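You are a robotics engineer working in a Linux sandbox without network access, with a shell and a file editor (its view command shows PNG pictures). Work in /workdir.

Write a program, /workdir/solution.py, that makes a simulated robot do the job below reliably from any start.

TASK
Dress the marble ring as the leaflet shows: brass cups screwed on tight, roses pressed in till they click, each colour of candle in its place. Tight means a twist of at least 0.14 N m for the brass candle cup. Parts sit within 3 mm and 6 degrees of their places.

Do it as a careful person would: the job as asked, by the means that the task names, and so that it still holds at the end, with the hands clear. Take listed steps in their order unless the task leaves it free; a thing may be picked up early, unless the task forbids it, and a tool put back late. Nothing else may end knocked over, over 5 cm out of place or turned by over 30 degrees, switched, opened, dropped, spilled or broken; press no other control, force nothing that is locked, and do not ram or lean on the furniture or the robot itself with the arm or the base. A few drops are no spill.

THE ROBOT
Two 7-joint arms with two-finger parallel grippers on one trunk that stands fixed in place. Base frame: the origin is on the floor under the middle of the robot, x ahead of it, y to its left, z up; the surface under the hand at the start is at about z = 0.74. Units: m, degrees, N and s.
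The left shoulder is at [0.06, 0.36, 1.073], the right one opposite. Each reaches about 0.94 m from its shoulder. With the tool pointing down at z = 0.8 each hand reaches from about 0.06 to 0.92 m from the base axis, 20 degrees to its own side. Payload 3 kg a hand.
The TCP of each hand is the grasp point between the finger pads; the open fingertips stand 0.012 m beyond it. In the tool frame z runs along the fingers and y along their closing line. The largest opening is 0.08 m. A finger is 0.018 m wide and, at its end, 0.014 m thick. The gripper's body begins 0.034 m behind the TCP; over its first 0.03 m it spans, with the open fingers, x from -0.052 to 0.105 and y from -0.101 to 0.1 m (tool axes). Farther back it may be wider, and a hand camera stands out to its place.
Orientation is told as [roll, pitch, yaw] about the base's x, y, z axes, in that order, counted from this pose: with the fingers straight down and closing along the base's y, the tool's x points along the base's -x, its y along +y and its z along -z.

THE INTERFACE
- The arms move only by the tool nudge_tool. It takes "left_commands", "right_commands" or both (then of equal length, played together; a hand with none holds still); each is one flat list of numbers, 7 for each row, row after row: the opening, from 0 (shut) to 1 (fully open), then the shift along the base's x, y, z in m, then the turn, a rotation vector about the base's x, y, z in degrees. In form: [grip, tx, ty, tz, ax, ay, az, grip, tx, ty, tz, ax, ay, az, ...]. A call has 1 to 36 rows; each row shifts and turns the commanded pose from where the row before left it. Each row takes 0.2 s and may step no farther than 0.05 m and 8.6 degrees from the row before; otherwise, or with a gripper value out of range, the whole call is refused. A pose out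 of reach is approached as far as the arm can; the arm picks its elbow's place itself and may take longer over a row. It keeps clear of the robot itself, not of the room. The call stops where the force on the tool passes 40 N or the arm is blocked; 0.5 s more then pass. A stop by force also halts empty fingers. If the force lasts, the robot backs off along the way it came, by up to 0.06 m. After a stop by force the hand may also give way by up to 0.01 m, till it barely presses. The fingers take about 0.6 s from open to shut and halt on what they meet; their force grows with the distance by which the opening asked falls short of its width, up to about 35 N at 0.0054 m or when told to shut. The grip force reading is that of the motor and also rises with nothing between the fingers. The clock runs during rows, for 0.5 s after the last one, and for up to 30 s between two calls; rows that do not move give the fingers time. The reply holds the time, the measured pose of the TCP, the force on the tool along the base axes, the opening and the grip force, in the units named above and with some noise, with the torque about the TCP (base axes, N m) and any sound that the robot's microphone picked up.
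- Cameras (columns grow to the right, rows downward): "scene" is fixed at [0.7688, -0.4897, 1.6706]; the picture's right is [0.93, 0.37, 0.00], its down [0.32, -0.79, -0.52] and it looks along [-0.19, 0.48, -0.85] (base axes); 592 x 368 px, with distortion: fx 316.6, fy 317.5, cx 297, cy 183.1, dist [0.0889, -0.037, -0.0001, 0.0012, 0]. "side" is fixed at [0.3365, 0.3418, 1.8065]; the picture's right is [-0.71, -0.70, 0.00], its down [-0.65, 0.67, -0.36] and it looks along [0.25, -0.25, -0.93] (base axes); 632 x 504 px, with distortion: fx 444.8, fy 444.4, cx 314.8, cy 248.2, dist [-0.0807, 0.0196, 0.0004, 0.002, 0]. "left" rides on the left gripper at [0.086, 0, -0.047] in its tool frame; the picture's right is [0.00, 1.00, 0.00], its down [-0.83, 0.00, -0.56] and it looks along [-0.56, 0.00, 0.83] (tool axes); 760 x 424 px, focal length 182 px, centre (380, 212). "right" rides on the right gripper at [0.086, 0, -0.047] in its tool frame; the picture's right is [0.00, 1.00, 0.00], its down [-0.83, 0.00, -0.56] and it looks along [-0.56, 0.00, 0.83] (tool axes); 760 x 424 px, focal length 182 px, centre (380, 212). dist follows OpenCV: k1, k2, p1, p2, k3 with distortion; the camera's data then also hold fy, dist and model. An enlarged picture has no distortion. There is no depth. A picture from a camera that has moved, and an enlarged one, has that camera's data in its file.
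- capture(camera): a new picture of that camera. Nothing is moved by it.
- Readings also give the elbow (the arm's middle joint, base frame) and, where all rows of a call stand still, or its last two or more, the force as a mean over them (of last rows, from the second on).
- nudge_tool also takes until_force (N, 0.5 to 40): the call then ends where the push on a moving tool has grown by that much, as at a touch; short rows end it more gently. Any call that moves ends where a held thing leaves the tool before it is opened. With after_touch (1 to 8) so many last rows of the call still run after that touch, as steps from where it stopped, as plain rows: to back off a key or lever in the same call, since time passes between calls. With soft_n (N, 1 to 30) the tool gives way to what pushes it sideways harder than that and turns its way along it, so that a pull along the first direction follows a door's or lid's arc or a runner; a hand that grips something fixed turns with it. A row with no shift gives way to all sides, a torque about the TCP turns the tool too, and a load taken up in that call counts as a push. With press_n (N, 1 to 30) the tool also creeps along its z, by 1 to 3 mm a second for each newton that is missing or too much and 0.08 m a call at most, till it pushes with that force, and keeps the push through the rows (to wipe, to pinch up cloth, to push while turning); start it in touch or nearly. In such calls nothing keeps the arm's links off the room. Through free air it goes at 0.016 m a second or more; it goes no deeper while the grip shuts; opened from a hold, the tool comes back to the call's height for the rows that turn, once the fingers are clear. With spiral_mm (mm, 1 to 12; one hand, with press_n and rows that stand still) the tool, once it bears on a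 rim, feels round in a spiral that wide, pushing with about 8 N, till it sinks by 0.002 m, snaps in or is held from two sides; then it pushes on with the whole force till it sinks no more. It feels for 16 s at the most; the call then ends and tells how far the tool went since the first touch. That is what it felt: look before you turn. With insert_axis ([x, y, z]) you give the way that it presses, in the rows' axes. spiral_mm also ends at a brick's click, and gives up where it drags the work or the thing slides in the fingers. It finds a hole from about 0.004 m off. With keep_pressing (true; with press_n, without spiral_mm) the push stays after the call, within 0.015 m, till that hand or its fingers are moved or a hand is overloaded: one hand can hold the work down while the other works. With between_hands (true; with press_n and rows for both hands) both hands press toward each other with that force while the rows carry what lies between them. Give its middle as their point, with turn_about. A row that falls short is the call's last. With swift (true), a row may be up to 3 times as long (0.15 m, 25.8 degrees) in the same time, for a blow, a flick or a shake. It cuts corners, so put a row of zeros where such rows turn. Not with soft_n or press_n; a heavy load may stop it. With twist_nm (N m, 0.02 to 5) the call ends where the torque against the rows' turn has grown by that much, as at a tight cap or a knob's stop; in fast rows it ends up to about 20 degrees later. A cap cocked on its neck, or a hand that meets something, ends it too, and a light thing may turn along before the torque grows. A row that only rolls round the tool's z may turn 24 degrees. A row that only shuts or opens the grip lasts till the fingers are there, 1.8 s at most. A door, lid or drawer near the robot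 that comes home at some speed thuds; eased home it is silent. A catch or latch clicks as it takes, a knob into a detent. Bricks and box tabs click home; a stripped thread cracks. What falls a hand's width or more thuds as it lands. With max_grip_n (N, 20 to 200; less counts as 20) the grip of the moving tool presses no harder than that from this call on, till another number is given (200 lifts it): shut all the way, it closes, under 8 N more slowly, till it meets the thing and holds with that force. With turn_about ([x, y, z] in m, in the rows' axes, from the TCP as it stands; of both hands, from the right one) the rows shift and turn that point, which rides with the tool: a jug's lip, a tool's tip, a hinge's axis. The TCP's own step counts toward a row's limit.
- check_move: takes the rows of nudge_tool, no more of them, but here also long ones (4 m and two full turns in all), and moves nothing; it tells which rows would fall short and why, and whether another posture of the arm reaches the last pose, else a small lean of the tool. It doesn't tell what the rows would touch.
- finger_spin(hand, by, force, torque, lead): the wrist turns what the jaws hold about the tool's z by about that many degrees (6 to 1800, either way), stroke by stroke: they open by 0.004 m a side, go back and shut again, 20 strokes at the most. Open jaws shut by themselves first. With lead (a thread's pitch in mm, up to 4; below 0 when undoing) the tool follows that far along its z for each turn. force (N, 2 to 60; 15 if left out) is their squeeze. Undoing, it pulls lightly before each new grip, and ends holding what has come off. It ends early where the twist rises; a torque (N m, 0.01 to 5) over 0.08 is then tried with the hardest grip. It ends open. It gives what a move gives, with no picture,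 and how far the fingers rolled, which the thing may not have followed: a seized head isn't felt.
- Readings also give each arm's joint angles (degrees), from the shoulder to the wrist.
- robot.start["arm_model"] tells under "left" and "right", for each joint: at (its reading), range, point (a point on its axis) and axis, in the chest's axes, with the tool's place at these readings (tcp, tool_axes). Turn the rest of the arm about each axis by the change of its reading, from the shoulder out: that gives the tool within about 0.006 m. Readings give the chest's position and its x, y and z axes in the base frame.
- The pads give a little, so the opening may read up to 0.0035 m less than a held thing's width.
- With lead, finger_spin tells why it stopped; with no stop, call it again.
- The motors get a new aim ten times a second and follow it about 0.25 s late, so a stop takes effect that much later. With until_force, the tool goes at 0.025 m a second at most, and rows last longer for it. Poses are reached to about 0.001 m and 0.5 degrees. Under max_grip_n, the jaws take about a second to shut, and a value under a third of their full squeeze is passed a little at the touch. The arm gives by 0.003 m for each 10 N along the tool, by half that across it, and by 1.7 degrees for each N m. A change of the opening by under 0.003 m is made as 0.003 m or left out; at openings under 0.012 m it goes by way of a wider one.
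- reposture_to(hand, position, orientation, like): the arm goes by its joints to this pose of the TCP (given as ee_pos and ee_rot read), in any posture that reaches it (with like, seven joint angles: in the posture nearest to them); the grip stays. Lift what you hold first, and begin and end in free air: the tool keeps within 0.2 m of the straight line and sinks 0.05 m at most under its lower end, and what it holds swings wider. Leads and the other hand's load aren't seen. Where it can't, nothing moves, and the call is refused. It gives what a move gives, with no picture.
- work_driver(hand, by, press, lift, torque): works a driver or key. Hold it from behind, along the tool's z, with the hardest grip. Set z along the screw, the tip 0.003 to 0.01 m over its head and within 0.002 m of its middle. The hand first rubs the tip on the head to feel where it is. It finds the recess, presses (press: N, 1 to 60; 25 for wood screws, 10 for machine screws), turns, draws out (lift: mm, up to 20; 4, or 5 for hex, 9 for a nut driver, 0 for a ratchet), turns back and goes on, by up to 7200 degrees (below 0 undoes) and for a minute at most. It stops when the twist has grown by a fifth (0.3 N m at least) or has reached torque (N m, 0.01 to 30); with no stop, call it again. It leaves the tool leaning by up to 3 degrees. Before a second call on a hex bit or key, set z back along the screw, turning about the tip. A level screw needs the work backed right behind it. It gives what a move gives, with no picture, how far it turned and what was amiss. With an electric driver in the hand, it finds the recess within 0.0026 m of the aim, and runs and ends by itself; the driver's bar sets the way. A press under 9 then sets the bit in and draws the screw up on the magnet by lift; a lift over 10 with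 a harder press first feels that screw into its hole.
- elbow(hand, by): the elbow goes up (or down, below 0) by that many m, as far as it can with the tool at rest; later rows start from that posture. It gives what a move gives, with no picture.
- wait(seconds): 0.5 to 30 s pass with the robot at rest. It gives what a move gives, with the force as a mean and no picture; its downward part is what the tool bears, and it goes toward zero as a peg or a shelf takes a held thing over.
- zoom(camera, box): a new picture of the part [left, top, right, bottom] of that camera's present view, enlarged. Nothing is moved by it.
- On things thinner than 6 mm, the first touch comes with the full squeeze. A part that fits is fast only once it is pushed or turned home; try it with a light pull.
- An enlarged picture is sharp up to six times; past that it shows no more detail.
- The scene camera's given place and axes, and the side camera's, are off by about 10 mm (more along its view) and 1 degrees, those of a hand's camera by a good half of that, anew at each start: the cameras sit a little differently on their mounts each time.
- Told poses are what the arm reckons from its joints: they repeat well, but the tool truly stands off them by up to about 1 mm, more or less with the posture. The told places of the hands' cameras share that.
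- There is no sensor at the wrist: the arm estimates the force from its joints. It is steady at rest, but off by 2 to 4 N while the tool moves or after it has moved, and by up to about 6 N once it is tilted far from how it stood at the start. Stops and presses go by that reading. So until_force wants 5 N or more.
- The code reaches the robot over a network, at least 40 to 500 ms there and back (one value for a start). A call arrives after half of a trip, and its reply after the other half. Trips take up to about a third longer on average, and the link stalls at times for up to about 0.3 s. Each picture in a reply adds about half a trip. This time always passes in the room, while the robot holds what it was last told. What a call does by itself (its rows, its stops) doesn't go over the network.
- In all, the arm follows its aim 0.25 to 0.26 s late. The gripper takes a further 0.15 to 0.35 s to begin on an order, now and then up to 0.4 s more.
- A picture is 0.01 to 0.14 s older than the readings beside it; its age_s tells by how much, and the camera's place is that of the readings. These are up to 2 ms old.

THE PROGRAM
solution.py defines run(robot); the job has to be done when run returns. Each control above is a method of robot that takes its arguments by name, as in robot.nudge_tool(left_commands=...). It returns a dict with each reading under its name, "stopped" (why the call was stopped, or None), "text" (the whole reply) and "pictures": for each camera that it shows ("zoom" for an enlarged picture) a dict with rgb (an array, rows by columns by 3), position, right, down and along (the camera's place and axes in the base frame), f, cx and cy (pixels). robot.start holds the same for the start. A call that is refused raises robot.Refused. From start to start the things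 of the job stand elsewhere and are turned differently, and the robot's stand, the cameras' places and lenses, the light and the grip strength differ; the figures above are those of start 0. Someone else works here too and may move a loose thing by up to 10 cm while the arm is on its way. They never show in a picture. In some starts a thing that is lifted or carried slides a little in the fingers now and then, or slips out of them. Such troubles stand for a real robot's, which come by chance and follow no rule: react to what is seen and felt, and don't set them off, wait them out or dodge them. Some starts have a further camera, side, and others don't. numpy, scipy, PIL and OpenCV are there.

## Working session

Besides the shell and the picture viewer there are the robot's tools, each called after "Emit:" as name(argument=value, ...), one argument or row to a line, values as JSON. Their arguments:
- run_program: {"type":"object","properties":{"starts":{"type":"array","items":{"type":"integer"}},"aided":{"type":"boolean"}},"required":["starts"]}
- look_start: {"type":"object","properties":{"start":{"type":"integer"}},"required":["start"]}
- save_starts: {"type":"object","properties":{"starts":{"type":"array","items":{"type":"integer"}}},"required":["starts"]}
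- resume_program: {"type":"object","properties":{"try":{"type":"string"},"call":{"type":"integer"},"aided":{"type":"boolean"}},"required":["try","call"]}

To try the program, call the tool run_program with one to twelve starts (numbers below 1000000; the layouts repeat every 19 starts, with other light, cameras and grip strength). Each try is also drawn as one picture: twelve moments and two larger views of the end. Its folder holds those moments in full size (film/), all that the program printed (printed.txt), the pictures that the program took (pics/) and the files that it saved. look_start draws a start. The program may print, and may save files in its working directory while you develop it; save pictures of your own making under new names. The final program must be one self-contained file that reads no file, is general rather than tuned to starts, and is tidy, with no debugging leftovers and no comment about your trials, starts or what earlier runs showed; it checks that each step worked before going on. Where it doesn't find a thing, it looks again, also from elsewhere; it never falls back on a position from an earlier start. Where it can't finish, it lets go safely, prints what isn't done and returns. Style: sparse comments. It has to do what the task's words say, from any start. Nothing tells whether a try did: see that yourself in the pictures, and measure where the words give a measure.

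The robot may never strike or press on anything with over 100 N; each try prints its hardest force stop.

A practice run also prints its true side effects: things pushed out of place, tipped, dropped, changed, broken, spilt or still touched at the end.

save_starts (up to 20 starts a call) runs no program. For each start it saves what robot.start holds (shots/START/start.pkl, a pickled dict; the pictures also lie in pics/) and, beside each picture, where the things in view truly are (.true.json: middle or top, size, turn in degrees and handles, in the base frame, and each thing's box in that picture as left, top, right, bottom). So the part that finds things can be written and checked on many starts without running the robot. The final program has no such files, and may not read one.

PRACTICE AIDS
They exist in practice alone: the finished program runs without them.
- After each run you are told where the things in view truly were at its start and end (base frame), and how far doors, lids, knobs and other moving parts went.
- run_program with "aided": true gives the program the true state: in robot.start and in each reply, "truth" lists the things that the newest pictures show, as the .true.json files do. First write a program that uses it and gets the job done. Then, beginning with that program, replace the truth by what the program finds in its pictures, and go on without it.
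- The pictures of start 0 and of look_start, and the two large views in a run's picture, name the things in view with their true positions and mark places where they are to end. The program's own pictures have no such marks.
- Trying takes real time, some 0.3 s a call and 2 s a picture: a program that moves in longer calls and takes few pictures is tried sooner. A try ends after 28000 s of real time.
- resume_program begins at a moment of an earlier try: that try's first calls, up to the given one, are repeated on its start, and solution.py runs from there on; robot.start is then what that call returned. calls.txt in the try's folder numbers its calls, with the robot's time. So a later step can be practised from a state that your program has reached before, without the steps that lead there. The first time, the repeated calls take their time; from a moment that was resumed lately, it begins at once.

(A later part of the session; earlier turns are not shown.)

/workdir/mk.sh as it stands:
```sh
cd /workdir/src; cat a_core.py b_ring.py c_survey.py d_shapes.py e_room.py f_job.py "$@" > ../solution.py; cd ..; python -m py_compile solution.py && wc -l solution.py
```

```bash
cd /workdir && cat src/z_debug.py src/e_room.py; cat sm.py lg.py; ls runs | tail -5
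```

```text
import pickle as _pk, traceback as _tb, builtins as _bi
_LOG = open('o.txt', 'w', buffering=1); _FITS = []; _ST = {'t': 0, 'truth': {}, 'n': 0}
def _log(*a): _bi.print('%3d %4.0f' % (_ST['n'], _ST['t']), *a, file=_LOG)
def print(*a): _log('PRINT', *a); _bi.print(str(a[0])[:150])
def _r(x, n=1): return (np.array(x) * 1000).round(n).tolist()
def _truth(name, p):
    c = [t for t in _ST.get('now', []) if name in t['name'].replace('dinner ', '').replace('candle cup', 'cup')]
    return min(c, key=lambda t: gap(t['centre'], p)) if c else None
class _Spy:
    def __init__(s, robot): s.robot = robot; s.start = robot.start; s.Refused = robot.Refused
    def __getattr__(s, name):
        def call(**k):
            r = getattr(s.robot, name)(**k); _ST['n'] += 1; _ST['t'] = r.get('time_s', _ST['t'])
            if 'left_ee_pos' in r: _ST['tcps'] = [np.array(r[h + '_ee_pos']) for h in ('left', 'right')]
            if r.get('truth'):
                _ST['now'] = r['truth']
                for t in r['truth']:
                    L = _ST['truth'].setdefault(t['name'], [])
                    c = np.array(t['centre']); tcps = _ST.get('tcps', [np.zeros(3)])
                    if not any(np.linalg.norm(c - q) < 0.006 for q in L):
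                        L.append(c)
                        if _ST['n'] > 0 and min(np.linalg.norm(c - p) for p in tcps) > 0.07: _log('TRUTH', t['name'], t['centre'], t['tilt'], t['yaw'])
            side = k.get('hand') or k.get('camera') or ('left' if 'left_commands' in k else 'right')
            opts = {a: (round(float(b), 1) if isinstance(b, float) else b) for a, b in k.items() if not a.endswith('commands') and a not in ('hand', 'camera', 'box', 'lead', 'force')}
            extra = [l[:110] for l in r['text'].split('\n') if not l.startswith(('time_s', 'left', 'right', 'chest', 'fingers rolled', 'strokes', 'stopped', 'stops so far')) and l.strip()]
            if name == 'check_move':
                if 'short' in r['text']: _log('NOTE check', r['text'][:150])
            elif name == 'finger_spin' and not r['stopped']: _ST['roll'] = _ST.get('roll', 0) + r['fingers rolled']
            elif name not in ('zoom', 'capture') and (opts or r['stopped'] or extra):
                _log('  ', name[:5], side[0], opts, _r(r[side + '_ee_pos']), r[side + '_ee_rot'], 'F', r[side + '_ft_force'], 'o', r[side + '_opening'], r.get('fingers rolled', ''), (r['stopped'] or '')[:70], extra or '')
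            return r
        return call
_fit0 = fit_outline
def fit_outline(view, pose, freedoms, search):
    p, q = _fit0(view, pose, freedoms, search)
    t = _truth(pose.kind.name, p.foot)
    _FITS.append(dict(n=_ST['n'], picture={k: v for k, v in view.picture.items() if k != 'rgb'}, eye=view.eye, axes=view.axes, white=view.white, kind=pose.kind.name, guess=(pose.foot, pose.axis, pose.buried), fit=(p.foot, p.axis), share=q, freedoms=np.array(freedoms), search=search, truth=t))
    _log('fit', pose.kind.name, 'held' if len(freedoms) in (3, 4) else '', 'q %.2f' % q, 'moved', _r(p.foot - pose.foot), 'tilt %.1f' % np.degrees(np.arccos(min(1, p.axis[2]))),
         ('err', _r(p.at(p.kind.height / 2) - t['centre']), t['tilt']) if t else '')
    return p, q
_any0 = fit_any_way
def fit_any_way(views, guess, search):
    p, q = _any0(views, guess, search); t = _truth(guess.kind.name, p.middle)
    _ANY.append(dict(n=_ST['n'], views=[(v.picture, v.eye, v.axes, v.white) for v in views], kind=guess.kind.name, guess=(guess.foot, guess.axis, guess.buried), fit=(p.foot, p.axis), share=q, truth=t))
    _log('NOTE any', guess.kind.name, 'q %.2f' % q, 'guess', _r(guess.middle, 0), 'tilt %.0f' % guess.tilt, 'fit tilt %.0f to %.0f' % (p.tilt, bearing(p.axis)), ('err', _r(p.at(p.kind.height / 2) - t['centre']), t['tilt']) if t else '')
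    return p, q
_ANY = []; _SUR = []
_sv0 = Survey.__init__
def _sv(self, views, ring, placed):
    _SUR.append(dict(n=_ST['n'], views=[(v.picture, v.eye, v.axes, v.white) for v in views], ring=(ring.centre.copy(), ring.bow), placed=[(p.kind.name, p.foot, p.buried) for p in placed]))
    _sv0(self, views, ring, placed)
Survey.__init__ = _sv
def _wrap(name, show):
    f = getattr(Job, name)
    def g(self, *a, **k):
        try: out = f(self, *a, **k)
        except Trouble as e: _log(name, 'TROUBLE', e); raise
        _log(name, show(self, a, out)); return out
    setattr(Job, name, g)
def _st(s): return '%s c%.1f %s yaw %.0f lean %.0f span %.0f' % (s.hand.side, s.cost, _r(s.tcp, 0), s.yaw, s.lean, s.span)
_wrap('calibrate', lambda s, a, o: (a[0].side, _r(a[0].mount), _r(s.ring.centre), round(s.ring.bow, 1)))
_wrap('gauge_height', lambda s, a, o: _r(s.ring.centre))
_wrap('find_ring_again', lambda s, a, o: (_r(s.ring.centre), round(s.ring.bow, 1)))
_wrap('study_leaflet', lambda s, a, o: [x[1] for x in s.stages[2]])
_wrap('take_survey', lambda s, a, o: [(p.kind.name[:4], _r(p.foot, 0), round(p.tilt)) for p in s.loose])
_wrap('drag', lambda s, a, o: ('NOTE', a[0].kind.name))
_wrap('plan', lambda s, a, o: o and (_st(o[0]), o[1].kind.name, o[2], 'slack %d' % s.slack))
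_wrap('hover', lambda s, a, o: _st(a[0]))
_wrap('pick', lambda s, a, o: (_r(a[0].hand.load.foot), a[0].hand.opening))
_wrap('aim', lambda s, a, o: (a[2], None if o is None else _r(o - s.ring.seat(a[2]))))
_wrap('insert', lambda s, a, o: a[1])
_wrap('screw', lambda s, a, o: ('DONE', 'rolled', round(s.turned[a[0]])))
_wrap('press', lambda s, a, o: ('DONE', a[0]))
_wrap('inspect_candles', lambda s, a, o: ('DONE', len(s.done)))
_wrap('set_down', lambda s, a, o: (_r(o.middle, 0), round(o.tilt)))
_se0 = Hand.settle
def _se(self, tcp, yaw, lean):
    try: _se0(self, tcp, yaw, lean)
    except Trouble:
        _log('NOTE short', self.side, _r(tcp, 0), round(yaw), round(lean), 'at', _r(self.tcp, 0), round(self.yaw), round(self.lean), self.reply[self.side + '_joint angles'], 'stretch %.3f' % self.stretch(tcp, yaw, lean)); raise
Hand.settle = _se
_DROPS = globals().get('_DROPS', {})
_tr0 = Job.travel
def _travel(self, hand, goal, yaw, lean):
    if hand.holds() and gap(goal, hand.tcp) > 0.1:
        key = 'candle' if hand.load.kind in CANDLES else hand.load.kind.name
        _ST[key] = _ST.get(key, 0) + 1
        if (key, _ST[key]) in _DROPS:
            share, tip = _DROPS[key, _ST[key]]
            z = self.safe_height(hand, goal, yaw, lean); mid = level(hand.tcp + share * (goal - hand.tcp), z)
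            hand.go(level(hand.tcp, z)); hand.go(mid, hand.yaw, hand.lean + tip)
            _log('NOTE forced drop', key, _r(hand.tcp, 0)); hand.grip(0.05); hand.grip(0.0)
            raise Trouble('forced drop')
    return _tr0(self, hand, goal, yaw, lean)
Job.travel = _travel
_run0 = run
def run(robot):
    for t in robot.start.get('truth', []): _ST['truth'].setdefault(t['name'], []).append(np.array(t['centre']))
    try: _run0(_Spy(robot))
    except Exception: _log(_tb.format_exc()); raise
    finally:
        _pk.dump(_FITS, open('fits.pkl', 'wb')); _pk.dump(_ANY, open('any.pkl', 'wb')); _pk.dump(_SUR[:1] + _SUR[1:][-3:], open('sur.pkl', 'wb'))


def hand_points(width):
    """Points on the hand's skin, in the tool frame."""
    def slab(xs, ys, z):
        return [(x, y, z) for x in xs for y in ys]

    across, middle = np.linspace(-0.101, 0.101, 21), (-0.019, 0.0, 0.019)
    points = slab((-0.022, 0.0, 0.022), across, -0.034) + slab((-0.03, 0.03), across, -0.1)
    points += slab((-0.037, -0.052), middle, -0.044) + slab((0.035, 0.05, 0.065, 0.08), middle, -0.049)
    points += slab((0.092, 0.106), middle, -0.038)
    points += [(x, y, z) for x, y, _ in 0.06 * heading(np.arange(0.0, 360.0, 20.0)) for z in (-0.09, -0.15, -0.21)]
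    for outward, z in ((0.0, TIP), (0.007, TIP), (0.014, TIP), (0.02, -0.005), (0.026, -0.014)):
        points += slab((-0.009, 0.0, 0.009), (-width / 2 - outward, width / 2 + outward), z)
    return np.array(points)


class Stance(NamedTuple):
    """How awkwardly a hand stands in a pose, and how far it can turn on from there."""
    cost: float
    hand: Hand
    tcp: np.ndarray
    yaw: float
    lean: float
    span: float


def cheapest(stances):
    return min(stances, key=lambda stance: stance.cost)


class Room:
    """The heights of everything on the table, and the room that they leave a hand."""
    LAYER = 0.004

    def __init__(self, survey, ring, parts, slack, failed):
        self.cells, self.table, self.failed = survey.cells, ring.table, failed
        self.height = ndimage.grey_erosion(survey.height, max(2 * slack - 1, 1))
        self.height = np.maximum(self.height - 0.005 * slack, np.minimum(self.height, 0.002))
        self.height[survey.near(ring.centre, RING_OUTER + 0.002)] = RING_HEIGHT - 0.006
        self.height[survey.near(ring.centre, RING_INNER + 0.001 * slack)] = 0.0
        for turn in (-13.0, 0.0, 13.0):
            self.height[survey.near(ring.centre + RING_OUTER * heading(ring.bow + turn), 0.016)] = 0.02
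        for part in parts:
            points = part.surface()
            np.maximum.at(self.height, self.index(points), points[:, 2] - ring.table)

    def index(self, points):
        cells = np.round((points[..., :2] - self.cells[0, 0, :2]) / Survey.CELL).astype(int)
        return tuple(np.moveaxis(np.clip(cells, 0, np.array(self.height.shape) - 1), -1, 0))

    @cached_property
    def distances(self):
        return Survey.CELL * np.minimum([cv2.distanceTransform(np.uint8(self.height <= z), cv2.DIST_L2, 5)
                                         for z in np.arange(0.0, 0.3, self.LAYER)], 32.0)

    def clearance(self, points):
        """The level distance from each point to the nearest thing that is as high."""
        x, y = np.moveaxis(points[..., :2] - self.cells[0, 0, :2], -1, 0) / Survey.CELL
        z = points[..., 2] - self.table
        distance = ndimage.map_coordinates(self.distances, [(z - 0.003) // self.LAYER, x, y], order=1, mode="nearest")
        return np.where(z > 0.0015, distance, 0.0)

    def free_spot(self):
        """An open patch of the table that both hands reach."""
        away = np.abs(self.cells[..., :2] - [0.5, 0.0])
        score = np.where((away < [0.09, 0.26]).all(-1), self.distances[0] - 0.12 * away.sum(-1), -np.inf)
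        return level(self.cells[np.unravel_index(score.argmax(), score.shape)], self.table)

    def stance(self, hand, tcp, lean, width, yaw=None, within=2.5, turning=False):
        """The best stance of a hand at a place: at any yaw, near a given one, or with room for turning."""
        yaws = hand.yaws(tcp, lean)
        axes = attitude(yaws, lean).swapaxes(1, 2)
        room = self.clearance(tcp + hand_points(width) @ axes).min(1)
        sight = self.clearance(tcp + np.linspace([0.0, 0.0, TIP], CAMERA_AT, 9)[2:] @ axes).min(1)
        stretch = hand.stretch(tcp, yaws, lean)
        cost = 10 * ramp(room, 0.03, 0.0) ** 2 + 0.7 * ramp(sight, 0.015, 0.0) + np.abs(yaws) / 400 + abs(lean) / 10
        cost += 3 * ramp(stretch, 0.68, REACH) + 3 * ramp(stretch, 0.33, 0.27) + 2 * ramp(hand.sign * tcp[1], 0.0, -0.4)
        cost[(room < 0.004) | (stretch > REACH) | (stretch < 0.27) | (abs(lean) > 55.0)] = np.inf
        if yaw is not None:
            skew = np.abs(wrap(yaws - yaw))
            cost += np.where(skew > within, np.inf, skew / 15)
        for tried in self.failed:
            if tried.hand is hand and gap(tried.tcp, tcp) < 0.02:
                cost += 4 * ramp(np.hypot(yaws - tried.yaw, 2 * (lean - tried.lean)), 50.0, 0.0)
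        spans = np.zeros_like(yaws)
        if turning:
            free = room >= min(0.02, 0.7 * room.max())
            for k in range(1, len(yaws)):
                spans[k] = min(spans[k - 1] + yaws[k] - yaws[k - 1], 150.0) * (free[k] and free[k - 1])
            cost += np.where(spans >= 20.0, 150.0 / (spans + 1.0), np.inf)
        best = cost.argmin()
        return Stance(cost[best], hand, tcp, yaws[best], lean, spans[best])

    def grasps(self, hand, part):
        """Stances for taking a part, each with the lean at which the part then stands upright.

        That lean is None for the makeshift grips that get a fallen part out of a tight place."""
        kind, toward, tilt = part.kind, bearing(part.axis), part.tilt
        ways = [(kind.grip, None, None, tilt)]
        if 1.0 < tilt < 179.0:
            ways = [(kind.grip, toward, 2.5, tilt), (kind.grip, toward + 180.0, 2.5, -tilt)]
            shares, step, within = ((0.55, 0.3), 180, 2.5) if kind in CANDLES else ((0.5,), 90, 45.0)
            ways += [(share * kind.height, toward + turn, within, None)
                     for share in shares for turn in range(0, 360, step)]
        for (height, yaw, within, tilt), lean in itertools.product(ways, LEANS):
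            tcp = part.at(height)
            tcp[2] = max(tcp[2], part.surface()[:, 2].min() + TIP + 0.003)
            options = []
            for rise in (0.0, 0.004, 0.007):
                stance = self.stance(hand, tcp + rise * UP, lean, kind.gape, yaw, within)
                options.append(stance._replace(cost=stance.cost + 500 * rise))
            yield cheapest(options), None if tilt is None else wrap(lean - tilt)

    def safe_height(self, hand, goal, yaw, lean):
        """The height at which the hand and its load clear everything on the way to a pose."""
        points = hand_points(max(hand.width, hand.opening))
        floor = 0.0 if gap(goal, hand.tcp) < 0.04 else 0.05 if hand.load else 0.17
        if hand.load:
            points = np.vstack([points, hand.load.surface()[::4]])
        shares = np.linspace(0.0, 1.0, 50)
        axes = attitude(hand.yaw + shares * (yaw - hand.yaw), hand.lean + shares * (lean - hand.lean))
        offsets = points @ axes.swapaxes(1, 2)
        swept = np.linspace(hand.tcp, goal, len(shares))[:, None] + offsets
        tops = np.maximum(ndimage.grey_dilation(self.height, 9)[self.index(swept)], floor)
        return self.table + (tops - offsets[..., 2]).max() + 0.015
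import sys,glob,re,numpy as np
for d in sorted(glob.glob('runs/%s_start*'%sys.argv[1]),key=lambda d:int(d.split('start')[1])):
    if len(sys.argv)>2 and d.split('start')[1] not in sys.argv[2:]: continue
    try: L=open(d+'/o.txt').read().split('\n')
    except OSError: print(d,'no log'); continue
    print('==',d,'done',sum("'DONE'" in l for l in L),'rolled',[int(float(x)) for x in re.findall(r"'rolled', ([\d.]+)",'\n'.join(L))])
    last=''
    for l in L:
        m=re.search(r"held q ([\d.]+) moved (\[.*?\]) tilt ([\d.]+)",l)
        odd=m and (np.linalg.norm(eval(m[2]))>5.5 or float(m[3])>3.5 or float(m[1])<0.6)
        if odd or re.search(r'PRINT|Error|hand_over|set_down|aim \(\d, None|left the tool|thud|crack|slid|NOTE',l) or ('TRUTH' in l and not re.search('cake|leaflet|cream',l) and int(l.split()[0])>62 and not re.search(r'ring.* 0 |0.779\]|0.769\]|0.8[1-4]3\]',l)): print(l[:210])
import sys,re
d,a,b=sys.argv[1],int(sys.argv[2]),int(sys.argv[3])
for l in open(f'runs/{d}/o.txt'):
    try: n=int(l.split()[0])
    except: print(l.rstrip()[:200]); continue
    if a<=n<=b and ' {} ' not in l and "{'until_force': 8}" not in l.split('stopped')[0]*('stopped' not in l):
        print(re.sub(r"\s+"," ",re.sub(r"stopped in row (\d+) \(\w+ hand\): ",r"STOP\1 ",l.replace("'spiral_mm': 4, 'insert_axis': [0.0, 0.0, -1.0]","spiral").replace("the force on the tool ","")))[:int(sys.argv[4]) if len(sys.argv)>4 else 165])
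025_start111
026_start103
027_start103
028_start103
029_start103
```

```bash
cd /workdir && sh mk.sh z_debug.py
```

```text
1590 solution.py
```

Emit:
run_program(
  starts=[103,110,112,113,114,115],
  aided=true,
)

```text
start 103: the program ran to its end; ended at 1262 s after 649 calls; force stops 1, the hardest at 40 N; side effects: none; picture: runs/030_start103/film.png
truly, at the start (base frame, m): red dinner candle middle [0.513, -0.141, 0.776], turned 8.0 degrees; yellow dinner candle middle [0.632, -0.118, 0.796], turned -91.0 degrees; green dinner candle middle [0.63, -0.286, 0.806], turned -91.0 degrees; purple dinner candle middle [0.632, -0.174, 0.816], turned -91.0 degrees; brass candle cup middle [0.414, -0.097, 0.755], turned -38.0 degrees; brass candle cup middle [0.449, 0.242, 0.755], turned 138.0 degrees; brass candle cup middle [0.762, -0.209, 0.755], turned 108.0 degrees; brass candle cup middle [0.442, -0.176, 0.755], turned 106.0 degrees; pink wax rose middle [0.527, 0.36, 0.757], turned 88.0 degrees; pink wax rose middle [0.708, 0.215, 0.757], turned 30.0 degrees; pink wax rose middle [0.457, 0.363, 0.757], turned -34.0 degrees; pink wax rose middle [0.388, 0.113, 0.757], turned 128.0 degrees; marble ring middle [0.584, 0.04, 0.756], turned -90.0 degrees; rose rack middle [0.63, 0.3, 0.75], turned -90.0 degrees; candle block middle [0.631, -0.202, 0.757], turned -91.0 degrees; cream centre candle middle [0.625, -0.46, 0.785], turned -90.0 degrees
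truly, at the end (base frame, m): red dinner candle middle [0.529, 0.091, 0.813], turned -59.0 degrees; yellow dinner candle middle [0.639, 0.093, 0.823], turned -171.0 degrees; green dinner candle middle [0.64, -0.018, 0.833], turned -123.0 degrees; purple dinner candle middle [0.531, -0.019, 0.843], turned -137.0 degrees; brass candle cup middle [0.53, -0.019, 0.779], turned -10.0 degrees; brass candle cup middle [0.639, 0.093, 0.779], turned 143.0 degrees; brass candle cup middle [0.64, -0.017, 0.779], turned 130.0 degrees; brass candle cup middle [0.528, 0.091, 0.779], turned 123.0 degrees; pink wax rose middle [0.506, 0.036, 0.769], turned 7.0 degrees; pink wax rose middle [0.662, 0.038, 0.769], turned -66.0 degrees; pink wax rose middle [0.585, -0.041, 0.769], turned 133.0 degrees; pink wax rose middle [0.583, 0.115, 0.769], turned 124.0 degrees; pink wax cake wedge middle [0.52, -0.565, 0.763], turned 80.0 degrees; yellow wax cake wedge middle [0.525, -0.465, 0.763], turned 110.0 degrees; teal cake stand middle [0.57, -0.72, 0.758], turned -90.0 degrees; brown wax cake wedge middle [0.625, -0.56, 0.763], turned 60.0 degrees
The ring is dressed.

start 110: the program ran to its end; ended at 1283 s after 641 calls; force stops 0; side effects: none; picture: runs/030_start110/film.png
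truly, at the start (base frame, m): red dinner candle middle [0.676, -0.193, 0.776], turned -43.0 degrees; yellow dinner candle middle [0.73, -0.136, 0.796], turned -90.0 degrees; green dinner candle middle [0.73, -0.304, 0.806], turned -90.0 degrees; purple dinner candle middle [0.73, -0.192, 0.816], turned -90.0 degrees; brass candle cup middle [0.444, 0.21, 0.755], turned -81.0 degrees; brass candle cup middle [0.798, 0.183, 0.755], turned -108.0 degrees; brass candle cup middle [0.51, 0.13, 0.755], turned -69.0 degrees; brass candle cup middle [0.888, -0.237, 0.755], turned 163.0 degrees; pink wax rose middle [0.796, 0.277, 0.757], turned -10.0 degrees; pink wax rose middle [0.564, 0.326, 0.757], turned 4.0 degrees; pink wax rose middle [0.562, 0.243, 0.757], turned -61.0 degrees; pink wax rose middle [0.666, 0.207, 0.757], turned -38.0 degrees; rose rack middle [0.73, 0.3, 0.75], turned -90.0 degrees; candle block middle [0.73, -0.22, 0.757], turned -90.0 degrees; yellow wax cake wedge middle [0.625, -0.465, 0.763], turned 110.0 degrees; marble ring middle [0.684, 0.04, 0.756], turned -90.0 degrees
truly, at the end (base frame, m): red dinner candle middle [0.632, 0.1, 0.813], turned -102.0 degrees; yellow dinner candle middle [0.742, 0.096, 0.823], turned -75.0 degrees; green dinner candle middle [0.739, -0.015, 0.833], turned -123.0 degrees; purple dinner candle middle [0.629, -0.011, 0.843], turned -137.0 degrees; brass candle cup middle [0.632, 0.099, 0.779], turned -79.0 degrees; brass candle cup middle [0.629, -0.011, 0.779], turned -112.0 degrees; brass candle cup middle [0.743, 0.095, 0.779], turned -68.0 degrees; brass candle cup middle [0.739, -0.015, 0.779], turned 173.0 degrees; pink wax rose middle [0.608, 0.045, 0.769], turned -93.0 degrees; pink wax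 rose middle [0.683, -0.036, 0.769], turned -6.0 degrees; pink wax rose middle [0.688, 0.12, 0.769], turned -64.0 degrees; pink wax rose middle [0.764, 0.039, 0.769], turned -151.0 degrees; pink wax cake wedge middle [0.62, -0.565, 0.763], turned 80.0 degrees; yellow wax cake wedge middle [0.625, -0.465, 0.763], turned 110.0 degrees; teal cake stand middle [0.67, -0.72, 0.758], turned -90.0 degrees; brown wax cake wedge middle [0.725, -0.56, 0.763], turned 60.0 degrees
The ring is dressed.

start 112: the program ran to its end; ended at 1165 s after 660 calls; force stops 0; side effects: none; picture: runs/030_start112/film.png
truly, at the start (base frame, m): red dinner candle middle [0.544, -0.209, 0.776], turned -123.0 degrees; yellow dinner candle middle [0.75, -0.154, 0.796], turned -115.0 degrees; green dinner candle middle [0.68, -0.307, 0.806], turned -115.0 degrees; purple dinner candle middle [0.726, -0.205, 0.816], turned -115.0 degrees; brass candle cup middle [0.641, 0.235, 0.755], turned -6.0 degrees; brass candle cup middle [0.785, 0.193, 0.755], turned -83.0 degrees; brass candle cup middle [0.481, -0.029, 0.755], turned -103.0 degrees; brass candle cup middle [0.825, -0.341, 0.755], turned -121.0 degrees; pink wax rose middle [0.536, 0.295, 0.757], turned -147.0 degrees; pink wax rose middle [0.868, 0.46, 0.757], turned 87.0 degrees; pink wax rose middle [0.813, 0.381, 0.757], turned -16.0 degrees; pink wax rose middle [0.599, 0.458, 0.757], turned 144.0 degrees; candle block middle [0.715, -0.231, 0.757], turned -115.0 degrees; yellow wax cake wedge middle [0.625, -0.465, 0.763], turned 110.0 degrees; cream centre candle middle [0.725, -0.46, 0.785], turned -90.0 degrees; marble ring middle [0.684, 0.04, 0.756], turned -90.0 degrees
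truly, at the end (base frame, m): red dinner candle middle [0.627, 0.094, 0.813], turned -93.0 degrees; yellow dinner candle middle [0.737, 0.086, 0.823], turned -53.0 degrees; green dinner candle middle [0.728, -0.025, 0.833], turned -123.0 degrees; purple dinner candle middle [0.619, -0.016, 0.843], turned -141.0 degrees; brass candle cup middle [0.627, 0.094, 0.779], turned -6.0 degrees; brass candle cup middle [0.737, 0.086, 0.779], turned -78.0 degrees; brass candle cup middle [0.619, -0.016, 0.779], turned -103.0 degrees; brass candle cup middle [0.729, -0.024, 0.779], turned -145.0 degrees; pink wax rose middle [0.684, 0.113, 0.769], turned -162.0 degrees; pink wax rose middle [0.755, 0.029, 0.769], turned 105.0 degrees; pink wax rose middle [0.672, -0.043, 0.769], turned 2.0 degrees; pink wax rose middle [0.6, 0.041, 0.769], turned 59.0 degrees; pink wax cake wedge middle [0.62, -0.565, 0.763], turned 80.0 degrees; yellow wax cake wedge middle [0.625, -0.465, 0.763], turned 110.0 degrees; teal cake stand middle [0.67, -0.72, 0.758], turned -90.0 degrees; brown wax cake wedge middle [0.725, -0.56, 0.763], turned 60.0 degrees
The ring is dressed.

start 113: the program ran to its end; ended at 1308 s after 654 calls; force stops 0; side effects: none; picture: runs/030_start113/film.png
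truly, at the start (base frame, m): red dinner candle middle [0.766, -0.37, 0.776], turned 89.0 degrees; yellow dinner candle middle [0.668, -0.227, 0.796], turned -98.0 degrees; green dinner candle middle [0.645, -0.394, 0.806], turned -98.0 degrees; purple dinner candle middle [0.66, -0.283, 0.816], turned -98.0 degrees; brass candle cup middle [0.81, 0.227, 0.755], turned 180.0 degrees; brass candle cup middle [0.548, 0.198, 0.755], turned 19.0 degrees; brass candle cup middle [0.55, -0.287, 0.755], turned -71.0 degrees; brass candle cup middle [0.435, -0.185, 0.755], turned -133.0 degrees; pink wax rose middle [0.698, 0.102, 0.757], turned -40.0 degrees; pink wax rose middle [0.513, 0.366, 0.757], turned -28.0 degrees; pink wax rose middle [0.536, 0.127, 0.757], turned 125.0 degrees; pink wax rose middle [0.761, 0.276, 0.757], turned -95.0 degrees; marble ring middle [0.584, -0.06, 0.756], turned -90.0 degrees; candle block middle [0.656, -0.31, 0.757], turned -98.0 degrees; yellow wax cake wedge middle [0.525, -0.565, 0.763], turned 110.0 degrees; rose rack middle [0.63, 0.2, 0.75], turned -90.0 degrees
truly, at the end (base frame, m): red dinner candle middle [0.53, 0.001, 0.813], turned 72.0 degrees; yellow dinner candle middle [0.64, 0.003, 0.823], turned -108.0 degrees; green dinner candle middle [0.642, -0.107, 0.833], turned -126.0 degrees; purple dinner candle middle [0.531, -0.108, 0.843], turned -141.0 degrees; brass candle cup middle [0.53, 0.001, 0.779], turned -131.0 degrees; brass candle cup middle [0.64, 0.003, 0.779], turned -11.0 degrees; brass candle cup middle [0.531, -0.109, 0.779], turned -62.0 degrees; brass candle cup middle [0.641, -0.107, 0.779], turned -152.0 degrees; pink wax rose middle [0.587, -0.131, 0.769], turned -32.0 degrees; pink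 wax rose middle [0.584, 0.025, 0.769], turned -36.0 degrees; pink wax rose middle [0.507, -0.054, 0.769], turned 44.0 degrees; pink wax rose middle [0.663, -0.052, 0.769], turned -159.0 degrees; yellow wax cake wedge middle [0.525, -0.565, 0.763], turned 110.0 degrees; pink wax cake wedge middle [0.52, -0.665, 0.763], turned 80.0 degrees; cream centre candle middle [0.625, -0.56, 0.785], turned -90.0 degrees; brown wax cake wedge middle [0.625, -0.66, 0.763], turned 60.0 degrees
The ring is dressed.

start 114: the program ran to its end; ended at 1408 s after 660 calls; force stops 0; side effects: none; picture: runs/030_start114/film.png
truly, at the start (base frame, m): red dinner candle middle [0.488, -0.057, 0.776], turned -133.0 degrees; yellow dinner candle middle [0.666, -0.12, 0.796], turned -72.0 degrees; green dinner candle middle [0.717, -0.28, 0.806], turned -72.0 degrees; purple dinner candle middle [0.683, -0.173, 0.816], turned -72.0 degrees; brass candle cup middle [0.654, 0.186, 0.755], turned 174.0 degrees; brass candle cup middle [0.657, 0.341, 0.755], turned -123.0 degrees; brass candle cup middle [0.649, -0.386, 0.755], turned -143.0 degrees; brass candle cup middle [0.818, -0.275, 0.755], turned 80.0 degrees; pink wax rose middle [0.721, 0.506, 0.757], turned 48.0 degrees; pink wax rose middle [0.659, 0.434, 0.757], turned 80.0 degrees; pink wax rose middle [0.502, 0.196, 0.757], turned 166.0 degrees; pink wax rose middle [0.615, 0.26, 0.757], turned -11.0 degrees; yellow wax cake wedge middle [0.625, -0.465, 0.763], turned 110.0 degrees; candle block middle [0.692, -0.2, 0.757], turned -72.0 degrees; cream centre candle middle [0.725, -0.46, 0.785], turned -90.0 degrees; marble ring middle [0.684, 0.04, 0.756], turned -90.0 degrees
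truly, at the end (base frame, m): red dinner candle middle [0.626, 0.09, 0.813], turned -100.0 degrees; yellow dinner candle middle [0.736, 0.087, 0.823], turned -96.0 degrees; green dinner candle middle [0.733, -0.024, 0.833], turned -58.0 degrees; purple dinner candle middle [0.624, -0.02, 0.843], turned -39.0 degrees; brass candle cup middle [0.736, 0.087, 0.779], turned -70.0 degrees; brass candle cup middle [0.626, 0.09, 0.779], turned -118.0 degrees; brass candle cup middle [0.623, -0.021, 0.779], turned -70.0 degrees; brass candle cup middle [0.733, -0.024, 0.779], turned 115.0 degrees; pink wax rose middle [0.601, 0.035, 0.769], turned -76.0 degrees; pink wax rose middle [0.682, 0.111, 0.769], turned 70.0 degrees; pink wax rose middle [0.757, 0.031, 0.769], turned 101.0 degrees; pink wax rose middle [0.677, -0.045, 0.769], turned 20.0 degrees; pink wax cake wedge middle [0.62, -0.565, 0.763], turned 80.0 degrees; yellow wax cake wedge middle [0.625, -0.465, 0.763], turned 110.0 degrees; teal cake stand middle [0.67, -0.72, 0.758], turned -90.0 degrees; brown wax cake wedge middle [0.725, -0.56, 0.763], turned 60.0 degrees
The ring is dressed.

start 115: the program ran to its end; ended at 1404 s after 665 calls; force stops 0; side effects: none; picture: runs/030_start115/film.png
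truly, at the start (base frame, m): red dinner candle middle [0.657, -0.206, 0.776], turned 136.0 degrees; yellow dinner candle middle [0.535, -0.163, 0.796], turned -94.0 degrees; green dinner candle middle [0.525, -0.331, 0.806], turned -94.0 degrees; purple dinner candle middle [0.532, -0.219, 0.816], turned -94.0 degrees; brass candle cup middle [0.395, 0.076, 0.755], turned 84.0 degrees; brass candle cup middle [0.433, 0.263, 0.755], turned -47.0 degrees; brass candle cup middle [0.424, 0.016, 0.755], turned 57.0 degrees; brass candle cup middle [0.759, -0.308, 0.755], turned -169.0 degrees; pink wax rose middle [0.526, 0.37, 0.757], turned 156.0 degrees; pink wax rose middle [0.736, 0.311, 0.757], turned 87.0 degrees; pink wax rose middle [0.425, 0.188, 0.757], turned 107.0 degrees; pink wax rose middle [0.655, 0.462, 0.757], turned 3.0 degrees; candle block middle [0.53, -0.247, 0.757], turned -94.0 degrees; rose rack middle [0.63, 0.3, 0.75], turned -90.0 degrees; marble ring middle [0.584, 0.04, 0.756], turned -90.0 degrees; cream centre candle middle [0.625, -0.46, 0.785], turned -90.0 degrees
truly, at the end (base frame, m): red dinner candle middle [0.533, 0.091, 0.813], turned 99.0 degrees; yellow dinner candle middle [0.644, 0.088, 0.823], turned -64.0 degrees; green dinner candle middle [0.641, -0.021, 0.833], turned -122.0 degrees; purple dinner candle middle [0.531, -0.02, 0.843], turned -139.0 degrees; brass candle cup middle [0.643, 0.088, 0.779], turned 116.0 degrees; brass candle cup middle [0.533, 0.091, 0.779], turned -82.0 degrees; brass candle cup middle [0.641, -0.022, 0.779], turned 59.0 degrees; brass candle cup middle [0.531, -0.019, 0.779], turned 156.0 degrees; pink wax rose middle [0.585, -0.044, 0.769], turned 161.0 degrees; pink wax rose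 middle [0.589, 0.112, 0.769], turned 100.0 degrees; pink wax rose middle [0.665, 0.033, 0.769], turned -126.0 degrees; pink wax rose middle [0.509, 0.036, 0.769], turned -133.0 degrees; pink wax cake wedge middle [0.52, -0.565, 0.763], turned 80.0 degrees; yellow wax cake wedge middle [0.525, -0.465, 0.763], turned 110.0 degrees; teal cake stand middle [0.57, -0.72, 0.758], turned -90.0 degrees; brown wax cake wedge middle [0.625, -0.56, 0.763], turned 60.0 degrees
The ring is dressed.
```

```bash
cd /workdir && python sm.py 030 | cut -c1-190 | head -70; grep -h "finge" runs/030_start103/o.txt | cut -c1-200 | head -12
```

```text
== runs/030_start103 done 12 rolled [1080, 1080, 1080, 1080]
250  513 fit cup held q 0.88 moved [0.3, -0.2, -1.3] tilt 5.3 ('err', [0.5, 0.5, -0.9], 0)
649 1262 PRINT The ring is dressed.
== runs/030_start110 done 12 rolled [1080, 1080, 1086, 1073]
641 1283 PRINT The ring is dressed.
== runs/030_start112 done 12 rolled [1080, 1080, 1086, 1097]
660 1165 PRINT The ring is dressed.
== runs/030_start113 done 12 rolled [1080, 1097, 1080, 1080]
590 1222 fit red candle held q 1.00 moved [-0.2, -0.3, -0.6] tilt 3.8 ('err', [2.2, -0.4, -0.4], 0)
654 1308 PRINT The ring is dressed.
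== runs/030_start114 done 12 rolled [1080, 1102, 1080, 1097]
159  347 fit cup held q 0.84 moved [0.9, 0.0, -1.3] tilt 3.6 ('err', [1.4, 0.5, -0.9], 0)
660 1407 PRINT The ring is dressed.
== runs/030_start115 done 12 rolled [1093, 1092, 1080, 1080]
665 1404 PRINT The ring is dressed.
142  279    finge l {'by': 150.0, 'torque': 0.2} [645.7, 96.0, 784.4] [0.3, 0.1, -25.3] F [-0.3, -0.1, -0.2] o 0.0456 11.0 the twist at the wrist rose to the torque asked for 
146  295    finge l {'by': 150.0, 'torque': 0.2} [645.1, 95.7, 784.6] [0.0, 0.1, -6.3] F [0.6, 0.2, 0.6] o 0.0458 2.0 the twist at the wrist rose to the torque asked for 
225  468    finge l {'by': 150.0, 'torque': 0.2} [534.3, -15.0, 784.3] [0.0, -0.2, -23.8] F [1.3, -1.5, 1.0] o 0.0456 12.0 the twist at the wrist rose to the torque asked for 
229  483    finge l {'by': 150.0, 'torque': 0.2} [533.1, -15.1, 784.0] [0.0, -0.3, -3.1] F [-0.8, 0.2, 0.4] o 0.0456 2.0 the twist at the wrist rose to the torque asked for 
318  685    finge l {'by': 105.0, 'torque': 0.2} [643.0, -16.7, 784.3] [0.0, -0.2, -73.3] F [1.5, -0.4, 0.8] o 0.0456 11.0 the twist at the wrist rose to the torque asked for 
324  703    finge l {'by': 105.0, 'torque': 0.2} [642.8, -17.4, 783.9] [0.0, 0.1, -55.1] F [-0.9, 0.0, -1.1] o 0.0458 2.0 the twist at the wrist rose to the torque asked for 
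401  886    finge l {'by': 150.0, 'torque': 0.2} [529.4, 91.7, 783.8] [0.0, 0.3, -18.7] F [-1.1, -0.5, 1.1] o 0.0456 11.0 the twist at the wrist rose to the torque asked for 
405  901    finge l {'by': 150.0, 'torque': 0.2} [530.6, 91.2, 784.4] [0.0, 0.0, -4.9] F [0.5, -1.0, 0.7] o 0.0466 1.0 the twist at the wrist rose to the torque asked for 
```

```bash
cd /workdir && grep -n "lost over" runs/025_start110/o.txt | head -2; N=$(grep "lost over" runs/025_start110/o.txt | head -1 | awk '{print $1}'); python lg.py 025_start110 $((N-32)) $((N+2)) 230; ls runs/025_start110 runs/025_start110/film | head -40
```

```text
209:460 1114 insert TROUBLE the rose was lost over the ring
210:460 1114 PRINT Setback: the rose was lost over the ring.
431 1064 nudge l {'until_force': 6} [764.5, 43.1, 780.4] [-0.1, 0.5, -94.4] F [-0.8, 0.4, 0.8] o 0.0294 STOP11 changed by as muc 
433 1066 insert 4 
435 1070 hover left c0.8 [764.0, 43.0, 798.0] yaw -4 lean 0 span 0 
436 1070 fit rose q 1.00 moved [0.2, -0.9, 0.0] tilt 0.0 ('err', [0.4, -0.7, -1.2], 0) 
440 1078 nudge l {'press_n': 10} [765.4, 42.5, 799.0] [-0.2, -0.2, -4.2] F [-3.4, 1.1, 10.1] o 0.0 
441 1081 nudge l {'press_n': 20} [766.6, 41.7, 798.0] [-0.3, -0.3, -4.2] F [-5.8, 0.8, 20.2] o 0.0 ['heard: snap'] 
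442 1082 press ('DONE', 4) 
442 1082 plan ('right c3.8 [603.0, 176.0, 761.0] yaw 125 lean 0 span 0', 'rose', 2, 'slack 0') 
445 1094 hover right c3.8 [603.0, 176.0, 761.0] yaw 125 lean 0 span 0 
446 1094 fit rose q 0.91 moved [-0.2, 0.9, 0.0] tilt 48.8 ('err', [0.4, -0.3, -1.5], 50) 
448 1098 fit rose q 0.94 moved [-0.5, 1.1, 0.0] tilt 48.8 ('err', [-0.1, 0.8, -1.5], 50) 
450 1100 fit rose q 0.70 moved [0.4, -0.8, 0.0] tilt 48.8 ('err', [0.3, 0.1, -1.5], 50) 
455 1108 pick ([-21.0, 0.0, 21.2], 0.0294) 
457 1111 hover right c12.6 [685.0, -34.0, 780.0] yaw 158 lean 49 span 0 
458 1111 aim (2, [1.5, -0.3, 0.0]) 
459 1111 fit rose held q 0.82 moved [0.2, 0.2, 1.8] tilt 0.4 ('err', [1.3, 0.3, 0.3], 3) 
460 1114 insert TROUBLE the rose was lost over the ring 
460 1114 PRINT Setback: the rose was lost over the ring. 
runs/025_start110:
any.pkl
calls.txt
film
film.png
fits.pkl
o.txt
pics
printed.txt
solution.py
sur.pkl

runs/025_start110/film:
00_0s.png
01_41s.png
02_98s.png
03_149s.png
04_219s.png
05_315s.png
06_494s.png
07_708s.png
08_887s.png
09_1041s.png
10_1282s.png
11_1427s.png
```

```bash
cd /workdir && grep -E "^(457|458|459|460|461) " runs/025_start110/o.txt | cut -c1-330; sed -n '457,463p' runs/025_start110/calls.txt | cut -c1-400; ls runs/025_start110/pics | tail -3; ls runs/025_start110/pics | wc -l
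```

```text
457 1111 hover right c12.6 [685.0, -34.0, 780.0] yaw 158 lean 49 span 0
458 1111 aim (2, [1.5, -0.3, 0.0])
459 1111 fit rose held q 0.82 moved [0.2, 0.2, 1.8] tilt 0.4 ('err', [1.3, 0.3, 0.3], 3)
460 1114    nudge r {} [681.8, -33.3, 803.7] [-0.2, 48.8, 157.7] F [-0.1, -3.1, -0.1] o 0.0294  stopped in row 3 (right hand): the force on the tool passed its limit  
460 1114 insert TROUBLE the rose was lost over the ring
460 1114 PRINT Setback: the rose was lost over the ring.
457 1111.4 s nudge_tool
458 1111.7 s zoom
459 1112.1 s zoom
460 1113.8 s nudge_tool
461 1114.2 s check_move
462 1117.6 s nudge_tool
463 1118.8 s nudge_tool
706_zoom.png
707_zoom.json
707_zoom.png
346
```

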